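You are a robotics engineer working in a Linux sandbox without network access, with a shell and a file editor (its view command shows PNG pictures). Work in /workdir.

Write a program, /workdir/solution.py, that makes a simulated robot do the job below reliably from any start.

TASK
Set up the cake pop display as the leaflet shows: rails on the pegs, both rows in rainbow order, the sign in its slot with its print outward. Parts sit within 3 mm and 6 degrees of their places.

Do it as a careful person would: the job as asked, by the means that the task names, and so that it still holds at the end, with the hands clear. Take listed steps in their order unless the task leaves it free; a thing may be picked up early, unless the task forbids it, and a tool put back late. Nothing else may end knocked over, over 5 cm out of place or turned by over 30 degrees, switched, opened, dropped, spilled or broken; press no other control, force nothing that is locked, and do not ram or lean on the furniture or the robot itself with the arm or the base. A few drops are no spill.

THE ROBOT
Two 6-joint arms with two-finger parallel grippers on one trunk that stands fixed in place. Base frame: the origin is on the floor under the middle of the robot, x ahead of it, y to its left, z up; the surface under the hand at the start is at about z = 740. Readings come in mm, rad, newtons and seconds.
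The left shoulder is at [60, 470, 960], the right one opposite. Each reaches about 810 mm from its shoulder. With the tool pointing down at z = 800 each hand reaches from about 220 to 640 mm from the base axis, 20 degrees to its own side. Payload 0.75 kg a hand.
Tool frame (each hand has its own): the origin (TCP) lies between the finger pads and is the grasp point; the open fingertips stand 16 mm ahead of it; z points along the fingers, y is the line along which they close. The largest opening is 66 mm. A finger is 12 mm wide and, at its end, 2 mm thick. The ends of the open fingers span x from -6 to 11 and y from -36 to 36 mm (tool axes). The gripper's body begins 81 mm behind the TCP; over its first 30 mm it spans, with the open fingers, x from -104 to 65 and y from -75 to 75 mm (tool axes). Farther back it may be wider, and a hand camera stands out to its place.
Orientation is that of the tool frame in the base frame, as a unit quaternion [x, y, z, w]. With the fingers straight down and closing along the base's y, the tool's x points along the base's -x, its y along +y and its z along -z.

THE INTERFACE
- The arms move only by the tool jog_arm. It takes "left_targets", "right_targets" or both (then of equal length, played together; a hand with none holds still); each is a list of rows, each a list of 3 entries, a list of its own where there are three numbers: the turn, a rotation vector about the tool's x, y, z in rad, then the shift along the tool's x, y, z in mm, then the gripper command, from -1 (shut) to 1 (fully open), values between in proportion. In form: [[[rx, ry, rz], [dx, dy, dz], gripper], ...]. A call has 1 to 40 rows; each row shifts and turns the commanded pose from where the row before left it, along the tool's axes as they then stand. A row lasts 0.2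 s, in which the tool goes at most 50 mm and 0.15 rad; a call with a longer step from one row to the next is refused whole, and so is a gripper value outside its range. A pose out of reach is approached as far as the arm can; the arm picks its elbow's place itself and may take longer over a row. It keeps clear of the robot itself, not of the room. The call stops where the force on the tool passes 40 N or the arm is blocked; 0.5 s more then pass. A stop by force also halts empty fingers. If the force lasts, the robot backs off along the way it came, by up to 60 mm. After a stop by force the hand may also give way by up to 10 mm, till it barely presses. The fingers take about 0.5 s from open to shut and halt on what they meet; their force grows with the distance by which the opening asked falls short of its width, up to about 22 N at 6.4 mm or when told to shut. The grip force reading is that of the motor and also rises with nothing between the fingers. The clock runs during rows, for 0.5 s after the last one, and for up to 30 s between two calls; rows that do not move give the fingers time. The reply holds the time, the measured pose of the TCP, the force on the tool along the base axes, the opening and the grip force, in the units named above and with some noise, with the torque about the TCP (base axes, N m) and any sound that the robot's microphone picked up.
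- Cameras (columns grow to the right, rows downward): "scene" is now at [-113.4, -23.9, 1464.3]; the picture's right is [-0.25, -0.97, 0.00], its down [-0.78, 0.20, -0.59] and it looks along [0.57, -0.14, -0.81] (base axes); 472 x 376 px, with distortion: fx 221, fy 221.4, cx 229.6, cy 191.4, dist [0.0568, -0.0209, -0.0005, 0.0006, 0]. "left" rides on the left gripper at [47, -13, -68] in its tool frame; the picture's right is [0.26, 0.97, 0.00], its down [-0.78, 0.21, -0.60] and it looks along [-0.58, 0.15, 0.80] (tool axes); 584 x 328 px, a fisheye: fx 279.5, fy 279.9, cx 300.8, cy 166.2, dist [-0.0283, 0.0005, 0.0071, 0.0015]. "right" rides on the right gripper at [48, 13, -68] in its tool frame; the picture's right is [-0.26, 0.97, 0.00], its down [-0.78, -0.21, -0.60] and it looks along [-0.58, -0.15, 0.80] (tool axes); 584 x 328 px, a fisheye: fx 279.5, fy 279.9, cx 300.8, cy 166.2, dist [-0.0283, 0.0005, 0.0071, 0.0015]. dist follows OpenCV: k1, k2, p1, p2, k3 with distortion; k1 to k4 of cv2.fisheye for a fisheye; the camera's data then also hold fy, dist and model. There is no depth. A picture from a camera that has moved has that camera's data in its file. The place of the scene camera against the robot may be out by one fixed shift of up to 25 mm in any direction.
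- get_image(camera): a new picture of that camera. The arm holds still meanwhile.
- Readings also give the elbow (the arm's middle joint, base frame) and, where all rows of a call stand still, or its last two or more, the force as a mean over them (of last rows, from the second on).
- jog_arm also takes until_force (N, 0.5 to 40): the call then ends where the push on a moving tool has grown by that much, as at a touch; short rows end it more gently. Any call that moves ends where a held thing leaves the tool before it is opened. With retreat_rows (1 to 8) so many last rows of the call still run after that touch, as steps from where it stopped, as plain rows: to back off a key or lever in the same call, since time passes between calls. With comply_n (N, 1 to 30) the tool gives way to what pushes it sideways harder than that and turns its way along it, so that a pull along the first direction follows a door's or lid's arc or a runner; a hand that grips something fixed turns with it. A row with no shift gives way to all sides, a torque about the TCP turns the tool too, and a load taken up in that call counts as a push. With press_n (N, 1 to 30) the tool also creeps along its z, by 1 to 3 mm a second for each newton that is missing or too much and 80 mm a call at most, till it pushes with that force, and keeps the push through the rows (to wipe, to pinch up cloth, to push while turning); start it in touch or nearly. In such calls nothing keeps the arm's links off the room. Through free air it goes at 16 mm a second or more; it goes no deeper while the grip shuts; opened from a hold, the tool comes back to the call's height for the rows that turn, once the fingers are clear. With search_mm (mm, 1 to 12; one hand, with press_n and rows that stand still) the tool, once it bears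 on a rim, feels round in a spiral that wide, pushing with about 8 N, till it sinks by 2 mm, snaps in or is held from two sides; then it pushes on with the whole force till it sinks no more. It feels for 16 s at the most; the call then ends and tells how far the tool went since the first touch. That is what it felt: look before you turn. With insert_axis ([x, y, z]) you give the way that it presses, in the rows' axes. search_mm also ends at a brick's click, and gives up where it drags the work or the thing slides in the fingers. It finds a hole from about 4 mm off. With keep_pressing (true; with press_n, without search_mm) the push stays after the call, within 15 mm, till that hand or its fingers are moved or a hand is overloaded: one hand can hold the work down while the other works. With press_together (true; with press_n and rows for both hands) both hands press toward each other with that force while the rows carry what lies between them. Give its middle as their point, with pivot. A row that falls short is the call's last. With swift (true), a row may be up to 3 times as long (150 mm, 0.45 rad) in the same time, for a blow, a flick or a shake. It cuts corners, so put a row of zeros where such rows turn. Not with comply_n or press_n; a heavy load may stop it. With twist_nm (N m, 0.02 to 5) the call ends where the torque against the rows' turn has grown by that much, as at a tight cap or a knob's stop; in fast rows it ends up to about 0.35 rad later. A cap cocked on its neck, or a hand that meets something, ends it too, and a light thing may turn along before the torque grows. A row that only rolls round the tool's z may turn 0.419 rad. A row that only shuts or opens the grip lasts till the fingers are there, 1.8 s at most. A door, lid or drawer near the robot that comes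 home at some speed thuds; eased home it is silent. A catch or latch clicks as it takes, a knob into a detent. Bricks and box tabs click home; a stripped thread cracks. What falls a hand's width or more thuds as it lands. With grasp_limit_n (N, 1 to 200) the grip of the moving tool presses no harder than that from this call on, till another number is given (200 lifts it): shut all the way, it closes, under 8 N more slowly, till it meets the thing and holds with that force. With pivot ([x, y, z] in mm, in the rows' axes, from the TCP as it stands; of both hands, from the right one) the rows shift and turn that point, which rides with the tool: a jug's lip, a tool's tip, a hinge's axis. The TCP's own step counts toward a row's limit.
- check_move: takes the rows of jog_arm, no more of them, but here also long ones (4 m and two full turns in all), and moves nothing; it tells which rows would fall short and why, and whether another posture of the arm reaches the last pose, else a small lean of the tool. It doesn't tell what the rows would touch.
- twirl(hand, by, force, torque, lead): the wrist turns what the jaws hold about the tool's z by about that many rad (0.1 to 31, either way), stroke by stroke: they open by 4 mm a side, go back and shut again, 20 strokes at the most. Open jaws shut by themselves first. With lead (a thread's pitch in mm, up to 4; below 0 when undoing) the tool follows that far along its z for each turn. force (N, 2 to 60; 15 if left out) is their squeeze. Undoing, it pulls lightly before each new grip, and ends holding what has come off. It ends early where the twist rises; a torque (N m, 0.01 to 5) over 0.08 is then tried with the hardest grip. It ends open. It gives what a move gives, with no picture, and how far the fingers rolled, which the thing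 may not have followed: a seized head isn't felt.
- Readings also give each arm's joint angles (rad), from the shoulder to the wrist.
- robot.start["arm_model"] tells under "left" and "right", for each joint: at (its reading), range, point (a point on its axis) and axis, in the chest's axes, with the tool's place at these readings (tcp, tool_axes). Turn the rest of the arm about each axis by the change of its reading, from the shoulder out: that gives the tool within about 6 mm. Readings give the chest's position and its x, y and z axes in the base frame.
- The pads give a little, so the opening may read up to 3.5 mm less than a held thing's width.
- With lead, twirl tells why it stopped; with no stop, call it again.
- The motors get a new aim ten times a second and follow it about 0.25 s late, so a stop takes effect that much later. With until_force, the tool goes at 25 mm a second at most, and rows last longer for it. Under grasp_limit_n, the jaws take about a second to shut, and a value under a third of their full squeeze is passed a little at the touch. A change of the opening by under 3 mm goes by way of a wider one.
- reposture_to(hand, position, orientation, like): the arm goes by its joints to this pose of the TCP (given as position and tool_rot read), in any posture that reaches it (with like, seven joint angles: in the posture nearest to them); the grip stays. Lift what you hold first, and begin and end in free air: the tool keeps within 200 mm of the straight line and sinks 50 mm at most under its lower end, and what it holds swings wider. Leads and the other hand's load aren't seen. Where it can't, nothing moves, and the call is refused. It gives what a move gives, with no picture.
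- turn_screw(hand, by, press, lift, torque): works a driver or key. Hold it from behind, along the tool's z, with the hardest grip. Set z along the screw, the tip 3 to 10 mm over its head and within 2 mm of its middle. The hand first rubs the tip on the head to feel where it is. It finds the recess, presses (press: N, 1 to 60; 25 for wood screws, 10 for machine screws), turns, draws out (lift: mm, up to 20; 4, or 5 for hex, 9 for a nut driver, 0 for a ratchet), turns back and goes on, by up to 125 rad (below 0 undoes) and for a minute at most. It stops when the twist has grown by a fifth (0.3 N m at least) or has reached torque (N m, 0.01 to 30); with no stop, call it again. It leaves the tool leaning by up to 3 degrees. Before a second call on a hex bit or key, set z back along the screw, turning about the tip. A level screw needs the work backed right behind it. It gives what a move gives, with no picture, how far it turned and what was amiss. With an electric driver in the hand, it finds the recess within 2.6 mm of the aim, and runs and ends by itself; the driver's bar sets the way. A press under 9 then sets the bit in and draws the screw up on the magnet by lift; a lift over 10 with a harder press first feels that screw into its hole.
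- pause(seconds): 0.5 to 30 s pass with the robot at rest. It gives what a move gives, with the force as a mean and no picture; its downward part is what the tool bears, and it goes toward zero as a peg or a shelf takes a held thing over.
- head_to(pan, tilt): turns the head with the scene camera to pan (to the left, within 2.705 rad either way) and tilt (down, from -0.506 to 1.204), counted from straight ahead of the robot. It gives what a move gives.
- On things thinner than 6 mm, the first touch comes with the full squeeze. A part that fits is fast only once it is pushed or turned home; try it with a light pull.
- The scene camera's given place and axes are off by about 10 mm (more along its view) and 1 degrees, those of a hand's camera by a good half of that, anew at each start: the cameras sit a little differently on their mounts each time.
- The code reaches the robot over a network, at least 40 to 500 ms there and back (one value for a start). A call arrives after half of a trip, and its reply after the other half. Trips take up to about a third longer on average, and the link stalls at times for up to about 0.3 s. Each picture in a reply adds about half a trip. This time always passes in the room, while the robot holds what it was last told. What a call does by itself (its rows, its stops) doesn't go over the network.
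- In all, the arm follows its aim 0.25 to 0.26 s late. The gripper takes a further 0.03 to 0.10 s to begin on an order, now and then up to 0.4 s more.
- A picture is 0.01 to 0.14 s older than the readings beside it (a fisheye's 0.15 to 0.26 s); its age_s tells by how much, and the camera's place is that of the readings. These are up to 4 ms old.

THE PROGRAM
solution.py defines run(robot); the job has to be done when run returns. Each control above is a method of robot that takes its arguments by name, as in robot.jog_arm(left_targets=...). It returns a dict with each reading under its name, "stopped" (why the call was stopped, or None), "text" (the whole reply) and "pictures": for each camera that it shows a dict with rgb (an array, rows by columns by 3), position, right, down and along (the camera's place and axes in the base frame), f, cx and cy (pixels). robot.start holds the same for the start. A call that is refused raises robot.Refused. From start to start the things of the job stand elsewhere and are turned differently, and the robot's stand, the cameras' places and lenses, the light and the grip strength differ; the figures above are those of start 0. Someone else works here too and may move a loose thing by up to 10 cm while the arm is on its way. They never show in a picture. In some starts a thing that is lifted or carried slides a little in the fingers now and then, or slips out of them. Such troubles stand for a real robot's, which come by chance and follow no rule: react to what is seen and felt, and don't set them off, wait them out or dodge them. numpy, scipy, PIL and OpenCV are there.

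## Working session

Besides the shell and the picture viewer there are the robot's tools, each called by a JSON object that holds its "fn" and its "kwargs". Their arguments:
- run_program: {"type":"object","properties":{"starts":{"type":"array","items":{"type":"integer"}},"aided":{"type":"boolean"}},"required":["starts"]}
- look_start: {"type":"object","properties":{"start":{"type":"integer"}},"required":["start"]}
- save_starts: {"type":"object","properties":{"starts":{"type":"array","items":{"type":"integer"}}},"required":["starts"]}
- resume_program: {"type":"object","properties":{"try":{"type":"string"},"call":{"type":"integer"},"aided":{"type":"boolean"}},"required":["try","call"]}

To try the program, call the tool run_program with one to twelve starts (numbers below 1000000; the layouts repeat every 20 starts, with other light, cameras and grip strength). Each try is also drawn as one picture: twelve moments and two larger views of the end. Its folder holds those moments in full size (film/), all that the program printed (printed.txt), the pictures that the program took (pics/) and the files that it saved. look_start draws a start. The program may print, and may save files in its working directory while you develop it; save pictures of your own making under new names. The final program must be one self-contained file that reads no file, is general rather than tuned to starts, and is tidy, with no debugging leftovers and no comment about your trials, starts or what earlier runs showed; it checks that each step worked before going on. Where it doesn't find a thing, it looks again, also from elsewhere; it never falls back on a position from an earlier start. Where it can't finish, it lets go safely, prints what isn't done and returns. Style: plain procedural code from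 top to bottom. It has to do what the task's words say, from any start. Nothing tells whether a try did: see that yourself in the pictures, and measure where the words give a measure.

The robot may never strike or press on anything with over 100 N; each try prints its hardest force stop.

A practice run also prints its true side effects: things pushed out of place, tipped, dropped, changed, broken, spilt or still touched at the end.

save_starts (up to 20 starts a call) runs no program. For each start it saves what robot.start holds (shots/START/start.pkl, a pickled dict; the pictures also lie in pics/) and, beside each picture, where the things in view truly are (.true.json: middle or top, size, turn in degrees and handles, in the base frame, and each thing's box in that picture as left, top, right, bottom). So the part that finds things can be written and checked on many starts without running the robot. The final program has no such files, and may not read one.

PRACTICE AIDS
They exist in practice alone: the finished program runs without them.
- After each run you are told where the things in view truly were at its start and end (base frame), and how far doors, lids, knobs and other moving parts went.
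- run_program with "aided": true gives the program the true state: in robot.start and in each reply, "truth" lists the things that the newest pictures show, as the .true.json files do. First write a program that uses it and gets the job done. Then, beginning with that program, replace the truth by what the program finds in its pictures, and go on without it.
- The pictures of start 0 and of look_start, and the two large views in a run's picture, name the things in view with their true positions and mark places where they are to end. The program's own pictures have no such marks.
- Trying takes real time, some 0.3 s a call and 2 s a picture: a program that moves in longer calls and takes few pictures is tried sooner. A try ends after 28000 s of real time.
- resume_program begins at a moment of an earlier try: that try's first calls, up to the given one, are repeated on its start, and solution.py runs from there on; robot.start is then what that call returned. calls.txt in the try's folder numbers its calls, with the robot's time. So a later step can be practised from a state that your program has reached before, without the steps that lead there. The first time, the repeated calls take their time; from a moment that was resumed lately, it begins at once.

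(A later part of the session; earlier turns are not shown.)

```bash
cd /workdir; cat src/a_head.py src/b_model.py src/c_world.py
```

```text
"""Sets up the cake pop display: rails, back row, front row, sign.

The program keeps a 3-D model of the parts, of the cameras' mounts and of the
arms' errors. Every picture corrects that model along the edges it predicts.
Lengths are in mm; poses are 4 x 4 matrices.
"""
import itertools

import cv2
import numpy as np
from scipy.optimize import linear_sum_assignment
from scipy.spatial.transform import Rotation


def unit(v):
    v = np.asarray(v, float)
    return v / (np.linalg.norm(v, axis=-1, keepdims=True) + 1e-12)


def pose(shift=(0, 0, 0), turn=(0, 0, 0)):
    T = np.eye(4)
    T[:3, :3] = cv2.Rodrigues(np.array(turn, float))[0]
    T[:3, 3] = shift
    return T


def inv(T):
    return np.linalg.inv(T)


def turn_of(T):
    return Rotation.from_matrix(T[:3, :3]).as_rotvec()


def carry(T, points):
    return np.asarray(points, float) @ T[:3, :3].T + T[:3, 3]


def shifted(T, by):
    return pose(by) @ T


def from_axes(axes, position):
    u, _, vt = np.linalg.svd(np.column_stack(axes))
    T = pose(position)
    T[:3, :3] = u @ vt
    return T


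def camera_pose(pic):
    return from_axes([pic["right"], pic["down"], pic["along"]], pic["position"])


def project(pic, P):
    """Pixels of points given in the camera's frame."""
    k = pic["dist"]
    if pic["model"] == "fisheye":
        r = np.hypot(P[..., 0], P[..., 1]) + 1e-9
        a = np.arctan2(r, P[..., 2])
        s = np.minimum(a * a, 2.0)
        gain = a * (1 + s * (k[0] + s * (k[1] + s * (k[2] + s * k[3])))) / r
        x, y = P[..., 0] * gain, P[..., 1] * gain
    else:
        depth = np.maximum(P[..., 2], 1.0)
        a, b = P[..., 0] / depth, P[..., 1] / depth
        s = np.minimum(a * a + b * b, 3.0)
        gain = 1 + s * (k[0] + s * (k[1] + s * k[4]))
        x = a * gain + 2 * k[2] * a * b + k[3] * (s + 2 * a * a)
        y = b * gain + k[2] * (s + 2 * b * b) + 2 * k[3] * a * b
    return np.stack([pic["f"] * x + pic["cx"], pic["fy"] * y + pic["cy"]], -1)


# ---------------------------------------------------------------- the parts
# Each part's origin is the middle of its foot; x points away from the robot.

HANDS = ("left", "right")
CAMERAS = ("scene",) + HANDS
RAINBOW = {"red": (155, 63, 60), "orange": (188, 108, 64), "yellow": (200, 167, 60),
           "green": (67, 109, 63), "blue": (75, 96, 148), "purple": (107, 70, 121)}
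TABLE, DARK = (205, 170, 125), (40, 25, 10)
PINK = ((205, 160, 165), (160, 115, 120))
WOOD = ((200, 163, 118), (135, 98, 70))
WHITE = ((228, 226, 222), (175, 170, 165))
GREY = ((95, 93, 90),) * 2
GROOVE = ((125, 100, 72),) * 2
PRINT = ((135, 90, 115),) * 2
ARCH = ((175, 105, 80),) * 2
BLACK = ((42, 40, 38),) * 2

BOARD_HEIGHT, LEAFLET_X = 748, 215
BALL_HEIGHT, BALL_RADIUS, STICK_RADIUS = 89.5, 14.3, 2.07
WOOD_TOP, HOLE_FLOOR, PEG_Y = 25, 5.5, 142
RAIL_SEATS = {"back": (46.4, 0, 75.3), "front": (-11.6, 0, 33.2)}
SIGN_SEAT = (-56.4, 0, 5)

CORNERS = np.array(list(itertools.product((0, 1), repeat=3)))
EDGES = [(i, i + b) for b in (1, 2, 4) for i in range(8) if not i & b]
FACES = np.array([[i for i in range(8) if bool(i & b) == side] for b in (4, 2, 1) for side in (False, True)])


def box(xs, ys, zs, colours):
    """Eight corners, with the colours of the top and of the sides."""
    spans = np.array([sorted(xs), sorted(ys), sorted(zs)], float)
    return spans[np.arange(3), CORNERS], colours


def arch_slice(low, high):
    """The part of the sign's printed rainbow between two angles."""
    angles = np.array([low, high])[CORNERS[:, 2]]
    return np.c_[-3.05 + 0.15 * CORNERS[:, 0], 33.5 + 17.8 * (2 * CORNERS[:, 1] - 1) * np.cos(angles),
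                 17.3 + 18.2 * np.sin(angles)], ARCH


SHAPES = {
    "board": {"boxes": [box((-160, 160), (-370, 370), (-8, 0), PINK)]},
    "stand": {
        "boxes": [box((-72, 72), (-155, 155), (0, 17.5), WHITE), box((-59.7, -53.1), (-55.7, 55.7), (14, 17.52), GREY)]
        + [box(xs, (s * 131, s * 153), (17.5, top), WHITE)
           for s in (1, -1) for xs, top in (((-34.8, 16.6), 33.2), ((16.6, 69.9), 75.3))],
        "rods": [((x, s * PEG_Y, z), (x, s * PEG_Y, z + 12.5), 3.7, (180, 140, 100))
                 for s in (1, -1) for x, _, z in RAIL_SEATS.values()]},
    "rail": {
        "boxes": [box((-13.9, 13.9), (-154.8, 154.8), (0, WOOD_TOP), WOOD)],
        "spots": [((0, 115 - 46 * i, WOOD_TOP - 1), 2.4) for i in range(6)]
        + [((0, s * PEG_Y, WOOD_TOP - 1.2), 4.3) for s in (1, -1)]},
    "rolled rail": {"boxes": [box((-13.2, 13.2), (-154.8, 154.8), (0, 26.4), WOOD)]},
    "block": {
        "boxes": [box((-85, 85), (-54.5, 54.5), (0, WOOD_TOP), WOOD)],
        "spots": [((x, y, WOOD_TOP - 1), 2.4) for x in (-60, 0, 60) for y in (-30, 30)]},
    "rest": {"boxes": [box((-22, 22), (-66, 66), (0, 16), WOOD), box((-4.5, 4.5), (-57, 57), (14, 16.02), GROOVE)]},
    "sign": {
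        "boxes": [box((-3, 3), (-55, 55), (0, 40), (WHITE[0], (215, 208, 203)))]
        + [box((-3.05, -2.9), word, (19.6, 32.8), PRINT) for word in ((9.7, -17.8), (-22, -50.5))]
        + [arch_slice(low, low + 0.44) for low in (0, 0.44, 0.88)]},
}


def pop_shape(colour):
    ball = (0, 0, BALL_HEIGHT)
    return {"rods": [(ball, ball, BALL_RADIUS, RAINBOW[colour]),
                     ((0, 0, STICK_RADIUS), (0, 0, BALL_HEIGHT - BALL_RADIUS), STICK_RADIUS, (170, 160, 152))]}


def kind_of(name):
    return name.split()[0]


def hole_seats(holder):
    """The poses of pops in a rail or a block, from left to right."""
    return [pose((x, y, HOLE_FLOOR)) for (x, y, _), _ in SHAPES[kind_of(holder)]["spots"][:6]]


FINGER_END = [(16, -1.9, 8.1, 0, 1.3), (-22, -14.8, 15.9, 3.35, 17.4)]
FINGER_HULL = [(17, -2.7, 9, -0.8, 3.5), (-30, -19, 19, 3, 23), (-48, -28, 33, 3, 30), (-64, -28, 32, 4, 30)]
FINGER_ROOT = [(-20, -20, 21, 0, 21)] + FINGER_HULL[1:]


def fingers(gap, cuts):
    """Both fingers in the tool's frame, from cross-sections: z, two x, two y counted from the pad."""
    boxes = []
    for side in (1, -1):
        for front, back in zip(cuts, cuts[1:]):
            corners = [(cut[1 + i], side * (gap / 2 + cut[3 + j]), cut[0])
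                       for i in (0, 1) for j in (0, 1) for cut in (back, front)]
            boxes.append((np.array(corners, float), BLACK))
    return {"boxes": boxes}


# ---------------------------------------------------------------- the model
# A tree of frames. Each has six error terms (turn, shift) in one covariance.

FRAMES = {}
THINGS = []
LOST = []
ARMS = {}
STATE = {}


def new_terms(sigmas):
    n = len(STATE["cov"])
    terms = slice(n, n + len(sigmas))
    STATE["cov"] = np.pad(STATE["cov"], (0, len(sigmas)))
    STATE["cov"][terms, terms] = np.diag(np.square(sigmas))
    return terms


def set_frame(name, parent, local, sigmas=(0,) * 6, shape=None):
    """Puts a frame at a pose in its parent and forgets what was known of its error."""
    if name not in FRAMES:
        FRAMES[name] = {"terms": new_terms(np.zeros(6)), "shape": SHAPES.get(kind_of(name), {})}
    frame = FRAMES[name]
    frame.update(parent=parent, local=local, shape=shape or frame["shape"])
    STATE["cov"][frame["terms"], :] = 0
    STATE["cov"][:, frame["terms"]] = 0
    loosen(name, sigmas)


def loosen(name, sigmas):
    terms = FRAMES[name]["terms"]
    STATE["cov"][terms, terms] += np.diag(np.square(sigmas))


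def lineage(name):
    while name:
        yield name
        name = FRAMES[name]["parent"]


def where(name):
    T = np.eye(4)
    for link in lineage(name):
        T = FRAMES[link]["local"] @ T
    return T


def correct(change):
    for frame in FRAMES.values():
        d = change[frame["terms"]]
        frame["local"] = frame["local"] @ pose(d[3:], d[:3])
    for hand, arm in ARMS.items():
        arm["errors"] = arm["errors"] + change[arm["terms"]].reshape(2, 6)
        FRAMES[hand]["local"] = links(hand, true_joints(hand))[5]


def remember():
    return (STATE["cov"].copy(), {name: dict(frame) for name, frame in FRAMES.items()},
            {hand: arm["errors"] for hand, arm in ARMS.items()})


def restore(memory):
    cov, frames, errors = memory
    STATE["cov"] = np.pad(cov, (0, len(STATE["cov"]) - len(cov)))
    for name, frame in frames.items():
        FRAMES[name].update(frame)
    for hand in HANDS:
        ARMS[hand]["errors"] = errors[hand]


# ---------------------------------------------------------------- the arms
# A joint's true angle is its reading, a fixed offset and a part that wanders with the posture.

JOINTS = [0, 1, 3, 4, 5, 6]
AXES = (2, 1, 1, 2, 1, 2)
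OFFSETS = np.array([0.025, 0.018, 0.025, 0.05, 0.04, 0.05])
WANDER = np.array([0.004, 0.005, 0.006, 0.008, 0.008, 0.008])
FRICTION = np.array([0.003, 0.017, 0.007, 0.005, 0.0035, 0.004])


def spin(axis, angles):
    T = np.tile(np.eye(4), np.shape(angles) + (1, 1))
    i, j = (axis + 1) % 3, (axis + 2) % 3
    T[..., i, i] = T[..., j, j] = np.cos(angles)
    T[..., j, i], T[..., i, j] = np.sin(angles), -np.sin(angles)
    return T


def links(hand, q):
    """The frames of the six joints; the last one is the tool's."""
    upper, fore, wrist = ARMS[hand]["lengths"]
    T, frames = pose(ARMS[hand]["shoulder"]), []
    for j, length in enumerate((0, 0, upper, fore, 0, wrist)):
        T = T @ pose((0, 0, length)) @ spin(AXES[j], q[..., j])
        frames.append(T)
    return frames


def joints_for(hand, T):
    """The joint angles for tool poses. Out of reach, the elbow comes out straight."""
    upper, fore, wrist = ARMS[hand]["lengths"]
    x, y, z = np.moveaxis(T[..., :3, 3] - wrist * T[..., :3, 2] - ARMS[hand]["shoulder"], -1, 0)
    bend = np.arccos(np.clip((x * x + y * y + z * z - upper ** 2 - fore ** 2) / (2 * upper * fore), -1, 1))
    lift = np.arctan2(np.hypot(x, y), z) - np.arctan2(fore * np.sin(bend), upper + fore * np.cos(bend))
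    waist = np.arctan2(y, x)
    M = spin(1, -lift - bend) @ spin(2, -waist) @ T
    return np.stack([waist, lift, bend, np.arctan2(M[..., 1, 2], M[..., 0, 2]),
                     np.arccos(np.clip(M[..., 2, 2], -1, 1)), np.arctan2(M[..., 2, 1], -M[..., 2, 0])], -1)


def true_joints(hand):
    return ARMS[hand]["q"] + ARMS[hand]["errors"].sum(0)


def reach_to(hand, T):
    return np.linalg.norm(T[:2, 3] - ARMS[hand]["shoulder"][:2])


def joint_effects(hand, q, point):
    """For each joint, the turn of the tool and the shift of a point on it."""
    frames = links(hand, q)
    axes = np.array([T[:3, k] for T, k in zip(frames, AXES)])
    return axes, np.cross(axes, [point - T[:3, 3] for T in frames])


def error_jacobian(hand):
    tool = where(hand)
    turns, shifts = joint_effects(hand, true_joints(hand), tool[:3, 3])
    return np.tile(np.hstack([turns @ tool[:3, :3], shifts @ tool[:3, :3]]).T, 2)


def add_arm(hand, start):
    model = start["arm_model"][hand]
    points = np.array(model["point"], float) + start["chest position"]
    tool = from_axes(model["tool_axes"], np.add(model["tcp"], start["chest position"]))
    bones = np.diff([points[1], points[3], points[5], tool[:3, 3]], axis=0)
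    arm = ARMS[hand] = {"shoulder": points[1], "lengths": np.linalg.norm(bones, axis=1)}
    q = joints_for(hand, tool)
    turns, shifts = joint_effects(hand, q, tool[:3, 3])
    signs = np.sign((turns * np.array(model["axis"])[JOINTS]).sum(1))
    terms = new_terms(np.r_[OFFSETS, WANDER])
    arm.update(q=q, aim=q, signs=signs, zero=q - signs * np.array(model["at"])[JOINTS], terms=terms,
               errors=np.zeros((2, 6)), friction=FRICTION, opening=66, gap=66)
    offsets = slice(terms.start, terms.start + 6)
    STATE["cov"][offsets, offsets] = inv(np.diag(OFFSETS ** -2) + shifts @ shifts.T / 5 ** 2)


def arm_shape(hand):
    """The arm's links and the gripper's body in the tool's frame, as far as they hide things."""
    frames = links(hand, true_joints(hand))
    shoulder, elbow, wrist = carry(inv(frames[5]), [T[:3, 3] for T in frames[1:4]])
    return {"boxes": [box((-33, 33), (-82, 82), (-115, -62), BLACK), box((-106, 68), (-36, 36), (-128, -66), BLACK)],
            "rods": [(a, b, 45, BLACK[0]) for a, b in ((shoulder, elbow), (elbow, wrist), (wrist, (0, 0, -140)))]}


def take_readings(reply):
    for hand, arm in ARMS.items():
        q = arm["zero"] + arm["signs"] * np.array(reply[hand + "_joint angles"])[JOINTS]
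        tcp = links(hand, q)[5][:3, 3]
        q += np.linalg.pinv(joint_effects(hand, q, tcp)[1].T) @ np.clip(reply[hand + "_position"] - tcp, -1, 1)
        kept = np.exp(-2 * np.linalg.norm(q - arm["q"]) - 0.02)
        wander = slice(arm["terms"].start + 6, arm["terms"].stop)
        STATE["cov"][wander, :] *= kept
        STATE["cov"][:, wander] *= kept
        STATE["cov"][wander, wander] += np.diag((1 - kept ** 2) * WANDER ** 2)
        arm.update(q=q, gap=reply[hand + "_finger_gap"], errors=arm["errors"] * [[1], [kept]])
        set_frame(hand, None, links(hand, true_joints(hand))[5], shape=fingers(arm["gap"], FINGER_HULL))
        set_frame(hand + " arm", hand, np.eye(4), shape=arm_shape(hand))
```

```bash
cd /workdir; cat src/d_see.py
```

```text
# ---------------------------------------------------------------- seeing

TONES = np.array([[0.22, 0.22, 0.22], [1, -1, 0], [0.5, 0.5, -1]], np.float32)
UNTRACKED = 999


def picture(robot, camera):
    pic = robot.get_image(camera=camera)["pictures"][camera]
    if camera == "scene":
        FRAMES["scene"]["local"] = camera_pose(pic)
    return prepared(pic, camera)


def prepared(pic, camera):
    """A picture with a copy that is rid of thin bright lines, such as the icing, and a map of its dark parts."""
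    soft = cv2.GaussianBlur(pic["rgb"].astype(np.float32), (0, 0), 0.7)
    disc = cv2.getStructuringElement(cv2.MORPH_ELLIPSE, (7, 7))
    plain = soft if camera == "scene" else cv2.morphologyEx(soft, cv2.MORPH_OPEN, disc)
    dark = cv2.erode(soft.max(2), disc) < 0.45 * np.percentile(soft.max(2), 95)
    tones = np.dstack([soft @ TONES.T, plain @ TONES.T])
    return dict(pic, camera=camera, soft=soft, plain=plain, dark=dark, tones=tones)


def lens_of(pic):
    return where(pic["camera"] + " lens")


def solids(names, view):
    """The boxes, rods and holes of the named things, in the camera's frame. Sticks only hide things."""
    boxes, rods, spots = [], [], []
    for owner, name in enumerate(names):
        T = inv(view) @ where(name)
        shape = FRAMES[name]["shape"]
        boxes += [(carry(T, corners), colours, owner) for corners, colours in shape.get("boxes", ())]
        rods += [(carry(T, a), carry(T, b), r, colour, owner if r > STICK_RADIUS else UNTRACKED)
                 for a, b, r, colour in shape.get("rods", ())]
        spots += [(carry(T, centre), T[:3, :3], r, owner) for centre, r in shape.get("spots", ())]
    return boxes, rods, spots


def cast(scene, rays):
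    """Depth, colour and owner of what each ray from the camera meets first."""
    boxes, rods, spots = scene
    depth = np.full(len(rays), 5000.0)
    colour = np.tile(np.array(TABLE, float), (len(rays), 1))
    who = np.full(len(rays), -1)
    for corners, (top, side), owner in boxes:
        quads = corners[FACES]
        normals = np.cross(quads[:, 3] - quads[:, 0], quads[:, 2] - quads[:, 1])
        normals *= np.sign(((quads.mean(1) - corners.mean(0)) * normals).sum(1))[:, None]
        slope = normals @ rays.T + 1e-9
        reach = (normals * quads.mean(1)).sum(1)[:, None] / slope
        enter = np.where(slope < 0, reach, 0).max(0)
        hit = (enter < np.where(slope > 0, reach, 1e9).min(0)) & (enter < depth) & (enter > 0)
        depth[hit], who[hit] = enter[hit], owner
        colour[hit] = np.where((reach[5, hit] == enter[hit])[:, None], top, side)
    for centre, axes, r, owner in spots:
        reach = (centre @ axes[:, 2]) / (rays @ axes[:, 2] + 1e-9)
        inside = reach * (reach - 2 * (rays @ centre)) + centre @ centre < r * r
        colour[inside & (who == owner)] = DARK
    for a, b, r, tint, owner in rods:
        axis = b - a
        ra, rb = rays @ a, rays @ axis
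        s = np.clip((ra * rb - a @ axis) / (axis @ axis - rb * rb + 1e-9), 0, 1)
        along = ra + s * rb
        inside = r * r - (a @ a + s * (2 * a @ axis + s * (axis @ axis)) - along * along)
        reach = along - np.sqrt(np.maximum(inside, 0))
        hit = (inside > 0) & (reach < depth) & (reach > 0)
        depth[hit], colour[hit], who[hit] = reach[hit], tint, owner
    return depth, colour, who


def contours(scene):
    """Points on all edges and outlines, each with the step to its neighbour and its owner."""
    boxes, rods, spots = scene
    lines = [(c[i], c[j], owner) for c, _, owner in boxes for i, j in EDGES]
    rings = [(centre, axes[:, 0] * r, axes[:, 1] * r, owner) for centre, axes, r, owner in spots
             if np.linalg.norm(centre) < 200 * r and unit(centre) @ axes[:, 2] < -0.38]
    for a, b, r, _, owner in rods:
        if owner == UNTRACKED or np.linalg.norm(a) > 150 * r:
            continue
        is_ball = np.array_equal(a, b)
        side = unit(np.cross(a, (0, 1, 0) if is_ball else b - a)) * r
        if not is_ball:
            lines += [(a + side, b + side, owner), (a - side, b - side, owner)]
        for centre in (a,) if is_ball else (a, b):
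            shrink = max(1 - r * r / (centre @ centre), 0.01)
            across = side * shrink ** 0.5
            rings.append((centre * shrink, across, np.cross(unit(centre), across), owner))
    points, steps, owners = [np.zeros((0, 3))], [np.zeros((0, 3))], []
    for a, b, owner in lines:
        n = int(np.linalg.norm(b - a) * 0.4973) + 1
        points.append(a + np.outer((np.arange(n) + 0.5) / n, b - a))
        steps.append(np.tile((b - a) / n, (n, 1)))
        owners += [owner] * n
    for centre, u, v, owner in rings:
        n = 12 if u @ u < 40 else 40
        angle = np.arange(n) * 2 * np.pi / n
        points.append(centre + np.outer(np.cos(angle), u) + np.outer(np.sin(angle), v))
        steps.append(5 * unit(np.outer(-np.sin(angle), u) + np.outer(np.cos(angle), v)))
        owners += [owner] * n
    return np.vstack(points), np.vstack(steps), np.array(owners, int)


def in_picture(pic, uv, margin):
    rows, cols = pic["rgb"].shape[:2]
    inside = np.all((uv > margin) & (uv < np.array([cols, rows]) - 1 - margin), -1)
    if pic["model"] == "fisheye":
        inside &= np.hypot(uv[..., 0] - pic["cx"], uv[..., 1] - pic["cy"]) < 1.04 * pic["f"] - margin
    return inside


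def pixels_of(pic, P):
    """The rows and the columns nearest to points given in the camera's frame."""
    uv = np.clip(project(pic, P), 0, np.array(pic["dark"].shape[::-1]) - 1).round().astype(int)
    return uv[..., 1], uv[..., 0]


def behind_robot(pic, P):
    """Which points an arm hides: its outline is drawn generously, so the picture has to be dark there too."""
    robot = solids([*HANDS] + [hand + " arm" for hand in HANDS if hand != pic["camera"]], lens_of(pic))
    return (cast(robot, unit(P))[0] < np.linalg.norm(P, axis=1)) & pic["dark"][pixels_of(pic, P)]


def expected_edges(pic, names, screens):
    """The visible edge points of the named things, and the change of colour across each."""
    view = lens_of(pic)
    P, steps, owner = contours(solids(names, view))
    uv = project(pic, P)
    tangent = (project(pic, P + 0.1 * steps) - uv) * 10
    spacing = 6 if pic["model"] == "fisheye" else 2.5
    keep = in_picture(pic, uv, 3) & (P[:, 2] > 10)
    keep &= np.arange(len(P)) * 0.618034 % 1 < np.linalg.norm(tangent, axis=1) / spacing
    P, uv, owner, tangent = P[keep], uv[keep], owner[keep], unit(tangent[keep])
    normal = tangent[:, ::-1] * (1, -1)
    flow = np.stack([project(pic, P + 0.1 * e) - uv for e in np.eye(3)], -1) * 10
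    aside = np.einsum("nij,nj->ni", np.linalg.pinv(flow), normal)
    rays = unit(np.vstack([P, P + aside, P - aside]))
    depth, colour, who = (np.split(v, 3) for v in cast(solids(names + screens, view), rays))
    step = (colour[1] - colour[2]) @ TONES.T
    keep = (depth[0] > np.linalg.norm(P, axis=1) - 3) & (np.linalg.norm(step, axis=1) > 15)
    iced = np.array([kind_of(name) == "pop" for name in names])[owner, None]
    step = np.hstack([step * ~iced, step * iced])
    keep &= ~behind_robot(pic, rays * np.hstack(depth)[:, None]).reshape(3, -1).any(0)
    keep &= ((who[1] == owner) | (who[2] == owner)) & (np.maximum(who[1], who[2]) < len(names))
    edges = {"P": P, "uv": uv, "owner": owner, "normal": normal, "flow": flow,
             "step": step / (np.square(step).sum(1, keepdims=True) + 1e-9)}
    return {key: value[keep] for key, value in edges.items()}


def pixel_jacobian(edges, camera, names):
    """How each edge point moves in the picture with each error term."""
    J = np.zeros((len(edges["P"]), 2, len(STATE["cov"])))
    to_camera = inv(where(camera))
    chains = [set(lineage(name)) for name in names]
    mount = set(lineage(camera))
    for link in mount.union(*chains):
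        sign = np.array([(link in chain) - (link in mount) for chain in chains])[edges["owner"]]
        rows = np.nonzero(sign)[0]
        T = to_camera @ where(link)
        flow = edges["flow"][rows] * sign[rows, None, None]
        lever = (edges["P"][rows] - T[:3, 3])[:, None]
        part = np.concatenate([np.cross(lever, flow) @ T[:3, :3], flow @ T[:3, :3]], -1)
        if link in ARMS:
            J[rows, :, ARMS[link]["terms"]] = part @ error_jacobian(link)
        else:
            J[rows, :, FRAMES[link]["terms"]] = part
    return J


def sample(image, uv):
    uv = uv.astype(np.float32)
    return cv2.remap(image, uv[..., 0], uv[..., 1], cv2.INTER_LINEAR, borderMode=cv2.BORDER_REPLICATE)


def search(tones, edges, J):
    """Coarse alignment: tries many likely errors and narrows down on those that fit best."""
    some = slice(None, None, len(J) // 350 + 1)
    uv, normal, step = (edges[key][some] for key in ("uv", "normal", "step"))
    values, vectors = np.linalg.eigh(STATE["cov"])
    root = vectors * np.sqrt(np.maximum(values, 0))
    moves = J[some].reshape(-1, len(root)) @ root
    modes = np.linalg.eigh(moves.T @ moves)[1][:, -9:]
    moves = (moves @ modes).T
    rng = np.random.default_rng(0)
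    best, spread = np.zeros((1, 9)), np.ones(9)
    size = np.sqrt(np.square(moves).sum(1) / len(uv)) + 1e-6
    for blur in (12, 8, 8, 5, 5, 3, 3, 2):
        if blur > max(0.8 * np.linalg.norm(size), 3):
            continue
        tries = np.vstack([best, best[rng.integers(len(best), size=500)] + rng.normal(size=(500, 9)) * spread])
        at = uv + (tries @ moves).reshape(len(tries), -1, 2)
        soft = cv2.GaussianBlur(tones, (0, 0), 0.55 * blur)
        match = np.einsum("tnc,nc->tn", sample(soft, at + blur * normal) - sample(soft, at - blur * normal), step)
        score = np.clip(match, -0.3, 0.8).mean(1) - 0.002 * np.square(tries).sum(1)
        best = tries[np.argsort(-score)[:25]]
        spread = np.minimum(0.4 * blur / size, 0.5)
    return root @ modes @ best[:3].mean(0)


def refine(tones, edges, J, moved, widths):
    """Fine alignment on the nearest edges of the right colours. Gives change, covariance and hits."""
    offsets = np.arange(-12, 12.1, 0.5)
    normal = edges["normal"][:, None]
    at = edges["uv"][:, None] + offsets[:, None] * normal
    strip = sum(sample(tones, at + k * normal[..., ::-1] * (1, -1)) for k in (-1, 0, 1)) / 3
    level = np.einsum("noc,nc->no", strip, edges["step"])
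    slope = level[:, 4:] - level[:, :-4]
    before, mid, after = slope[:, :-2], slope[:, 1:-1], slope[:, 2:]
    strength = np.where((mid > before) & (mid >= after) & (mid > 0.12), np.minimum(mid, 0.6), 0)
    place = offsets[3:-3] + 0.25 * np.clip((after - before) / (abs(2 * mid - before - after) + 1e-9), -1, 1)
    H = np.einsum("ni,nik->nk", edges["normal"], J)
    used = H.any(0)
    H, spread, rows = H[:, used], STATE["cov"][:, used], np.arange(len(H))
    change = np.zeros_like(moved)
    for width in widths:
        guess = H @ change[used]
        pick = (strength / (1 + np.square((place - guess[:, None]) / (1.5 * width)))).argmax(1)
        found = place[rows, pick]
        weighted = H.T * (strength[rows, pick] / (1 + np.square((found - guess) / width)) ** 2)
        information = weighted @ H
        system = np.eye(len(information)) + information @ spread[used]
        change = spread @ np.linalg.solve(system, weighted @ (found + H @ moved[used])) - moved
    cov = STATE["cov"] - spread @ np.linalg.solve(system, information) @ spread.T
    near = 1.1 + 0.35 * np.linalg.norm(edges["flow"][:, 0], axis=1)
    return change, (cov + cov.T) / 2, (strength[rows, pick] > 0) & (abs(found - H @ change[used]) < near)


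def agreement(edges, hits, view, names):
    """For each thing with all that it bears, the share of the edges that were found, along its worse axis."""
    across = np.einsum("ni,nij->nj", edges["normal"], edges["flow"]) @ view[:3, :3].T
    shares = {}
    for name in names:
        own = np.array([name in lineage(other) for other in names])[edges["owner"]]
        weights = np.square(unit(across[own] @ where(name)[:3, :2]))
        shares[name] = ((hits[own] @ weights + 1.5) / (weights.sum(0) + 3)).min()
    return shares


def align(pic, names, screens=()):
    """Corrects the model with a picture. Gives the agreement of each named thing with it."""
    camera = pic["camera"] + " lens"
    tones = pic["tones"]
    moved = np.zeros(len(STATE["cov"]))
    searched = False
    for turn in range(4):
        edges = expected_edges(pic, names, list(screens))
        if len(edges["P"]) < 12:
            return dict.fromkeys(names, 0.5)
        J = pixel_jacobian(edges, camera, names)
        flat = J.reshape(-1, len(moved))
        doubt = np.sqrt(((flat @ STATE["cov"]) * flat).reshape(len(J), -1).sum(1))
        if turn == 0 and np.percentile(doubt, 70) > 3:
            change, searched = search(tones, edges, J), True
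        else:
            widths = (5, 3.5, 2.5, 1.7, 1.2) if turn == searched else (2, 1.3, 1, 1)
            change, cov, hits = refine(tones, edges, J, moved, widths)
        correct(change)
        moved += change
        if turn > searched and abs(J @ change).max() < 2:
            break
    STATE["cov"] = cov
    STATE["shown"] = (edges["uv"] + J @ change, hits, edges, J, change, moved)  #DEV
    return agreement(edges, hits, where(camera), names)


def find_ball(pic, name):
    """Shifts a held pop to where its ball shows: first by its hue, then by its outline, without the icing."""
    rgb = pic["plain"] + 8
    to_camera = inv(lens_of(pic)) @ where(name)
    best = carry(to_camera, (0, 0, BALL_HEIGHT))
    hue = unit(np.median(sample(rgb, project(pic, best + grid(6, 6, 1))[None])[0], axis=0))
    unlike = np.minimum(np.linalg.norm(unit(rgb) - hue, axis=2) / np.linalg.norm(hue - 3 ** -0.5), 1)
    angles = np.linspace(0, 2 * np.pi, 48, endpoint=False)[:, None, None]
    cube = np.mgrid[-7:8, -7:8, -7:8].reshape(3, -1).T
    for step, image in [(1.0, unlike[..., None])] + 3 * [(0.14, rgb)]:
        centres = best + step * (cube * (1, 1, 0) + 3 * cube[:, 2:] * unit(best))
        side = unit(np.cross(centres, (0, 1, 0)))
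        rim = np.cos(angles) * side + np.sin(angles) * np.cross(unit(centres), side)
        rim /= np.sqrt(1 - BALL_RADIUS ** 2 / np.square(centres).sum(1, keepdims=True))
        inner, outer = (sample(image, project(pic, centres + rim * (BALL_RADIUS + way * (0.3 + 0.5 * step))))
                        for way in (-1, 1))
        contrast = np.sqrt(np.linalg.norm(outer - inner, axis=2)) if image is rgb else outer - inner
        best = centres[contrast.mean(0).argmax()]
    STATE["rim"] = project(pic, best + rim[:, contrast.mean(0).argmax()] * BALL_RADIUS)  #DEV
    FRAMES[name]["local"] = FRAMES[name]["local"] @ pose(carry(inv(to_camera), best) - (0, 0, BALL_HEIGHT))


def find_tip(pic, name, level, reach):
    """Turns a held pop about its ball to where its pale stick ends over the wood. Gives whether that is plain."""
    ball = where(name) @ pose((0, 0, BALL_HEIGHT))
    length = np.clip(ball[2, 3] - level, 60, BALL_HEIGHT) - STICK_RADIUS
    ball = inv(lens_of(pic)) @ ball
    rgb = pic["soft"] + 1
    around = sample(rgb, project(pic, carry(ball, grid(14, 14, 1) - (0, 0, length)))[None])[0]
    pale = (rgb[..., 2] - np.percentile(around[:, 2] / around[:, 0], 30) * rgb[..., 0]) / np.median(around[:, 0])
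    angles = np.linspace(-1, 1, 5)[:, None, None]
    others = solids([other for other in THINGS if kind_of(other) == "pop" and other != name], lens_of(pic))
    best = np.array([0, 0, -length])
    for half, step, cap in ((reach, 0.75, 0.12), (1.2, 0.15, 1)):
        ends = best + grid(half, half, step)
        axis = unit(ends) @ ball[:3, :3].T
        line = ball[:3, 3] + axis * (length - np.arange(0, 33, 4))[:, None, None]
        side = unit(np.cross(line[0], axis))
        rim = np.cos(angles) * np.cross(side, unit(line[0])) + np.sin(angles) * side
        inside, left, right, within, beyond = (sample(pale, project(pic, points)) for points in (
            line, line + 3.2 * side, line - 3.2 * side, line[0] + 1.1 * rim, line[0] + 3 * rim))
        shaft = np.clip(inside - np.maximum(left, right), 0, cap)[:5].mean(0)
        tip = np.clip(within - beyond, -cap, cap)
        shows = in_picture(pic, project(pic, line[0]), 3) & (cast(others, unit(line[0]))[2] < 0)
        score = shows + shaft + tip.mean(0) + tip.min(0) + np.minimum(inside, 0.1).mean(0)
        k = (score - 0.002 * np.linalg.norm(ends[:, :2], axis=1)).argmax()
        best = ends[k]
    STATE["tip"] = (shaft[k], 0, inside[2:, k].min(), tip[:, k].min(), best, project(pic, line[0, k] + 2.07 * rim[:, k]))  #DEV
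    if not shows[k] or shaft[k] < 0.04 or tip[:, k].min() < 0.035 or inside[2:, k].min() < 0.03:
        return False
    turn = pose((0, 0, BALL_HEIGHT), np.cross((0, 0, -1), unit(best))) @ pose((0, 0, -BALL_HEIGHT))
    FRAMES[name]["local"] = FRAMES[name]["local"] @ turn
    return True
```

```bash
cd /workdir; cat src/e_find.py
```

```text
# ---------------------------------------------------------------- finding things

RAILS, BLOCKS = ("rail 1", "rail 2"), ("block 1", "block 2")
LOOSE = ("stand", *RAILS, *BLOCKS, "rest")
FOUND = (0.001, 0.001, 0.025, 4, 4, 0.3)
IN_HOLE = (0.03, 0.03, 0, 0, 0, 0.7)
IN_SLOT = (0.005, 0.04, 0.01, 0.7, 1, 0.7)
FALLEN = (0.03, 0.1, 0.03, 3, 3, 3)


def grid(half_x, half_y, step):
    x, y = np.mgrid[-half_x:half_x + 0.1:step, -half_y:half_y + 0.1:step]
    return np.stack([x, y, 0 * x], -1).reshape(-1, 3)


def sweep(pic, name, shifts, turns, blur_mm):
    """Tries a thing at many shifts and turns in its plane, and leaves it at the best."""
    frame = FRAMES[name]
    around, to_camera = frame["local"], inv(lens_of(pic)) @ where(name)
    blur = max(blur_mm * pic["f"] / np.linalg.norm(to_camera[:3, 3]), 1.0)
    tones = cv2.GaussianBlur(pic["tones"], (0, 0), 0.5 * blur)
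    family = [other for other in THINGS if name in lineage(other) and (name != "board" or other == name)]
    moves = (shifts @ to_camera[:3, :3].T).astype(np.float32)[:, None]
    best = (-1.0, around)
    for turn in turns:
        frame["local"] = around @ spin(2, turn)
        edges = expected_edges(pic, family + ["board"] * (name != "board"), [])
        own = np.nonzero(edges["owner"] < len(family))[0]
        own = own[::len(own) // 110 + 1]
        if len(own) < 8:
            continue
        at = project(pic, edges["P"][own].astype(np.float32) + moves)
        aside = blur * edges["normal"][own]
        match = np.einsum("tnc,nc->tn", sample(tones, at + aside) - sample(tones, at - aside), edges["step"][own])
        balance = np.square(edges["normal"][own])
        score = np.clip(match, -0.3, 0.6) @ (balance / (balance.sum(0) + 2)).mean(1)
        if score.max() > best[0]:
            best = (score.max(), around @ pose(shifts[score.argmax()]) @ spin(2, turn))
    frame["local"] = best[1]


def half_size(name):
    return FRAMES[name]["shape"]["boxes"][0][0].max(0)[:2]


def free_shifts(name, shifts, others):
    """Those shifts of a thing that don't put it on one of the others."""
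    for other in others:
        apart = abs(carry(inv(where(other)) @ where(name), shifts)[:, :2])
        shifts = shifts[(apart > half_size(other) + half_size(name) - 12).any(1)]
    return shifts


def find(pic, name, half_x, half_y, half_turn, others):
    """Searches a picture for a thing, round the place that it has in the model."""
    shifts = free_shifts(name, grid(half_x, half_y, 8), others)
    sweep(pic, name, shifts, np.arange(-half_turn, half_turn + 0.01, 0.06), 8)
    sweep(pic, name, grid(9, 9, 1.5), np.arange(-0.04, 0.05, 0.02), 5)
    loosen(name, FOUND)


def ball_colour(pic, centre):
    """The most vivid colour round a point of the room, as a unit vector; zero where it can't be seen."""
    P = carry(inv(lens_of(pic)), centre)
    if behind_robot(pic, P[None])[0] or not in_picture(pic, project(pic, P), 4):
        return np.zeros(3)
    soft = cv2.GaussianBlur(pic["rgb"], (0, 0), 3 * pic["f"] / np.linalg.norm(P))
    colours = unit(sample(soft, project(pic, P + grid(6, 6, 2))[None])[0])
    return unit(np.median(colours[np.argsort(colours.sum(1))[:30]], axis=0))


def sort_pops(pics):
    """Tells the twelve pops in the blocks apart by colour. Gives whether all were plain to see."""
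    holes = [(block, seat) for block in BLOCKS for seat in hole_seats(block)]
    seen = unit([sum(ball_colour(pic, carry(where(block) @ seat, (0, 0, BALL_HEIGHT))) for pic in pics)
                 for block, seat in holes])
    pops = [(colour, number) for colour in RAINBOW for number in (1, 2)]
    misfit = np.array([np.linalg.norm(seen - unit(RAINBOW[colour]), axis=1) for colour, _ in pops])
    rows, chosen = linear_sum_assignment(misfit ** 2)
    STATE["likeness"] = (misfit[rows, chosen].max(), misfit, chosen, seen[chosen])  #DEV
    if misfit[rows, chosen].max() > 0.3:
        return False
    for (colour, number), hole in zip(pops, chosen):
        THINGS.append(f"pop {colour} {number}")
        set_frame(THINGS[-1], *holes[hole], IN_HOLE, pop_shape(colour))
    return True


def find_everything(pic):
    """Builds the model of the table from one picture. Gives whether all parts were found."""
    THINGS[:] = ["board"]
    set_frame("board", None, pose((420, 0, BOARD_HEIGHT)), (0.002, 0.002, 0.02, 25, 25, 1.5))
    find(pic, "board", 128, 168, 0.24, [])
    doubt = STATE["cov"]
    for _ in range(2):
        align(pic, THINGS)
        STATE["cov"] = doubt
    for name in LOOSE:
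        others = THINGS[1:]
        THINGS.append(name)
        set_frame(name, "board", np.eye(4))
        if name == "rest":
            THINGS.append("sign")
            set_frame("sign", "rest", pose((0, 0, HOLE_FLOOR)), IN_SLOT)
        find(pic, name, 168, 352, 0.12, others)
    shares = align(pic, THINGS)
    STATE["shares"] = shares  #DEV
    return min(shares[name] for name in LOOSE) > 0.35


def traces(pic, colour):
    """A map of where a picture looks more like a colour than the model explains, and the model's depth."""
    pixels = np.stack(np.indices(pic["dark"].shape)[::-1], -1).reshape(-1, 2)
    rays = np.tile([0.0, 0.0, 1.0], (len(pixels), 1))
    for _ in range(20):
        rays[:, :2] += (pixels - project(pic, rays)) / pic["f"]
    depth, drawn, who = cast(solids(THINGS, lens_of(pic)), unit(rays))
    hues = unit(pic["soft"] + 1).reshape(-1, 3)
    shown = in_picture(pic, pixels, 1) & ~behind_robot(pic, unit(rays) * depth[:, None])
    usual, unexplained = {colour: unit(colour)}, np.zeros(len(hues))
    for tint in map(tuple, np.unique(drawn[shown][::23], axis=0)):
        own = (drawn == tint).all(1) & shown
        usual[tint] = np.median(hues[own], axis=0)
        unexplained[own] = np.linalg.norm(hues[own] - usual[tint], axis=1)
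    most = np.where((who < 0) & (colour in WOOD), 0, 1)  # the table is of wood too
    trace = shown * np.clip((unexplained - np.linalg.norm(hues - usual[colour], axis=1)) / 0.08, -1, most)
    return trace.reshape(pic["dark"].shape), depth.reshape(pic["dark"].shape)


def best_fit(pics, colour, half_length, half_width, start, spans):
    """The pose, within some turns and shifts of the first, at which a bar along y covers most traces of its colour."""
    maps = [traces(pic, colour) for pic in pics]
    along, across, _ = grid(half_length - 3, half_width - 3, 6)[::1 + 4 * (half_length > half_width)].T[..., None]
    rng = np.random.default_rng(0)
    tries = rng.uniform(-1, 1, (20000, 6))
    for spread in (0.3, 0.25, 0.2, 0.15, 0.12, 0.09, 0.07, 0.05, 0.03, 0.02, 0.01):
        turns, shifts = np.hsplit(np.clip(tries, -1, 1) * spans, 2)
        axes = Rotation.from_rotvec(turns).apply((0, 1, 0))
        x, _, z = carry(inv(where("board")) @ start, shifts).T
        score = 0.1 * (np.minimum(z - half_length * abs(axes[:, 2]) - 4, 0) + np.minimum(LEAFLET_X - x, 0))
        for pic, (trace, depth) in zip(pics, maps):
            T = inv(lens_of(pic)) @ start
            middle, axis = carry(T, shifts)[:, None], (axes @ T[:3, :3].T)[:, None]
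            side = np.cross(middle, axis)
            P = middle + along * axis + across * unit(side)
            at, distance = pixels_of(pic, P), np.linalg.norm(P, axis=2)
            area = np.linalg.norm(side, axis=2) * (T[:3, 3] @ T[:3, 3]) / distance ** 3
            score += (trace[at] * area * (distance < depth[at] + 10)).mean(1)
        best = np.argsort(-score)[:60]
        noise = rng.normal(size=(3000, 6)) * rng.uniform(0, 1, (3000, 6)) ** 2 * spread * (2, 2, 2, 1, 1, 1)
        tries = np.vstack([tries[best], tries[rng.choice(best, 3000)] + noise])
    return start @ pose(shifts[best[0]], turns[best[0]]), score.max()


def empty_holes(holders):
    taken = [where(name)[:3, 3] for name in THINGS if FRAMES[name]["parent"] in holders]
    return [(holder, seat) for holder in holders for seat in hole_seats(holder)
            if all(np.linalg.norm(foot - (where(holder) @ seat)[:3, 3]) > 15 for foot in taken)]


def ball_of(name):
    return carry(where(name), (0, 0, BALL_HEIGHT))


def has_fallen(name):
    return kind_of(name) == "pop" and FRAMES[name]["parent"] == "board"


def has_rolled(name):
    return name in RAILS and "spots" not in FRAMES[name]["shape"]


def find_lost_pop(pics, name):
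    """Searches round a pop's last place for its ball, over a hole or fallen. Gives whether it was found."""
    start = pose((*where(name)[:2, 3], BOARD_HEIGHT + 90))
    ball, score = best_fit(pics, RAINBOW[name.split()[1]], 12, 12, start, (0, 0, 0, 300, 350, 90))
    note("ball", name, ball[:3, 3].round(), round(score, 2))  #DEV
    if score < 0.9:
        return False
    set_frame(name, "board", inv(where("board")) @ shifted(ball, (0, 0, -BALL_HEIGHT)), (0, 0, 0, 6, 6, 6))
    for holder, seat in empty_holes([other for other in THINGS if kind_of(other) in ("rail", "block")]):
        if np.linalg.norm(carry(where(holder) @ seat, (0, 0, BALL_HEIGHT)) - ball[:3, 3]) < 16:
            set_frame(name, holder, seat, IN_HOLE)
    return True


def stick_votes(pic, name, ways):
    """For each way that a fallen pop's stick may point, how much of a thin pale line a picture shows there."""
    to_camera = inv(lens_of(pic))
    ball, axes = carry(to_camera, ball_of(name)), ways @ to_camera[:3, :3].T
    line = ball + axes * np.arange(20, BALL_HEIGHT, 4)[:, None, None]
    side = unit(np.cross(ball, axes))
    inside, left, right = (sample(pic["soft"], project(pic, line + aside * side)) for aside in (0, 4, -4))
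    ridge = np.sqrt(np.maximum(((inside - left) * (inside - right)).sum(2), 0))
    return (np.minimum(ridge / 30, 1) * (inside.min(2) > 0.72 * inside.max(2))).mean(0)


def settled(T):
    """A rail's pose, raised or lowered till the rail lies on what is under it."""
    eye = T[:3, 3] + (0, 0, 3000)
    rays = unit(carry(T, grid(8, 150, 4)) - eye)
    return shifted(T, (0, 0, 3000 + (cast(solids(THINGS, pose(eye)), rays)[0] * rays[:, 2]).max()))


def rail_guesses(pics, name):
    """How a lost rail may lie: in a seat, on the other rail, or flat or aslant where loose wood shows."""
    last = where(name)
    start = pose((where("board")[0, 3], last[1, 3], BOARD_HEIGHT + 65), (0, 0, np.arctan2(last[1, 0], last[0, 0])))
    middle, _ = best_fit(pics, WOOD[0], 156, 18, start, (0.25, 0, 0.35, 160, 70, 60))
    note("middle", middle[:3, 3].round(), turn_of(middle).round(2))  #DEV
    level = pose(middle[:3, 3], (0, 0, np.arctan2(middle[1, 0], middle[0, 0])))
    poses = [(where("stand") @ pose(seat), "rail") for seat in RAIL_SEATS.values()]
    poses += [(settled(where(other) @ pose((x, y, 0))), "rail")
              for other in RAILS if other in THINGS for x in (-8, 8) for y in (-15, 15)]
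    poses += [(settled(level @ pose((x, 0, 0))), "rolled rail") for x in range(-16, 17, 8)]
    if middle[2, 3] > BOARD_HEIGHT + 20:
        sight = unit((middle - lens_of(pics[0]))[:3, 3] * (1, 0, 1))
        poses += [(shifted(middle, step * sight) @ spin(1, roll) @ pose((0, 0, -13)), "rolled rail")
                  for roll in (0, -0.5, -1) for step in range(-16, 17, 8)]
    holders = ["stand" if T[2, 3] > BOARD_HEIGHT + 10 else "board" for T, _ in poses]
    return [(holder, inv(where(holder)) @ T, shape) for holder, (T, shape) in zip(holders, poses)]


def holes_show(pics, name):
    """Whether a rail's top is darker at the six places of its holes than between them."""
    places = np.array([centre for centre, _ in SHAPES["rail"]["spots"][:6]])[:, None] + grid(5, 14, 1)
    contrasts = []
    for pic in pics:
        T, red = inv(lens_of(pic)) @ where(name), pic["soft"][..., 0] + 1
        at, before, after = (sample(red, project(pic, carry(T, places + (0, y, 0)))) for y in (0, -9, 9))
        contrasts.append(np.clip(1 - at / np.minimum(before, after), -0.1, 0.3).mean(0).max())
    note("holes", np.round(contrasts, 3))  #DEV
    return np.mean(contrasts) > 0.04


def find_lost_bar(pics, name):
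    """Tries the ways in which a rail or the sign may lie. Gives whether one of them fits the pictures."""
    if name == "sign":
        guesses = [("rest", pose(at), name) for at in ((0, 0, HOLE_FLOOR), (5, 0, 16), (-5, 0, 16))]
        guesses.append(("stand", pose(SIGN_SEAT), name))
    else:
        guesses = rail_guesses(pics, name)
    memory, best = remember(), (0.52, None)
    for holder, local, shape in guesses:
        set_frame(name, holder, local, FALLEN, SHAPES[shape])
        loosen(name, (0, 0, 0, 0, 9 * (name in RAILS), 0))
        nearest_first = sorted(pics, key=lambda pic: np.linalg.norm((lens_of(pic) - where(name))[:3, 3]))
        share = np.mean([align(pic, THINGS + [name])[name] for pic in nearest_first])
        apart = all(np.linalg.norm((carry(inv(where(other)) @ where(name), (0, 0, 13)) - (0, 0, 13))[::2]) > 20
                    for other in THINGS if kind_of(other) == kind_of(name))
        note("try", name, holder, carry(where(name), (0, 0, 13)).round(), np.round(share, 2), apart, shape, turn_of(where(name)).round(2))  #DEV
        if apart and share > best[0] + 0.03:
            best = (share, (holder, FRAMES[name]["local"]))
        restore(memory)
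    if best[1]:
        set_frame(name, *best[1], FALLEN)
        if name in RAILS:
            FRAMES[name]["shape"] = SHAPES["rail" if holes_show(pics, name) else "rolled rail"]
    return bool(best[1])


def add_cameras(start):
    """Sets up the cameras' mounts; those of the hands are measured against the fingers."""
    set_frame("scene", None, camera_pose(start["pictures"]["scene"]))
    set_frame("scene lens", "scene", np.eye(4), (0.02, 0.02, 0.02, 16, 16, 28))
    for hand in HANDS:
        pic = prepared(start["pictures"][hand], hand)
        pic["dark"][:] = False
        set_frame(hand + " lens", hand, inv(where(hand)) @ camera_pose(pic), (0.012, 0.012, 0.012, 4, 4, 9))
        set_frame("tips", hand, np.eye(4), shape=fingers(ARMS[hand]["gap"], FINGER_END))
        set_frame("roots", hand, np.eye(4), shape=fingers(ARMS[hand]["gap"], FINGER_ROOT))
        align(pic, ["tips"], ["roots"])


def new_model(start):
    for store in (FRAMES, THINGS, LOST, ARMS, STATE):
        store.clear()
    STATE["cov"] = np.zeros((0, 0))
    for hand in HANDS:
        add_arm(hand, start)
    take_readings(start)
    add_cameras(start)
```

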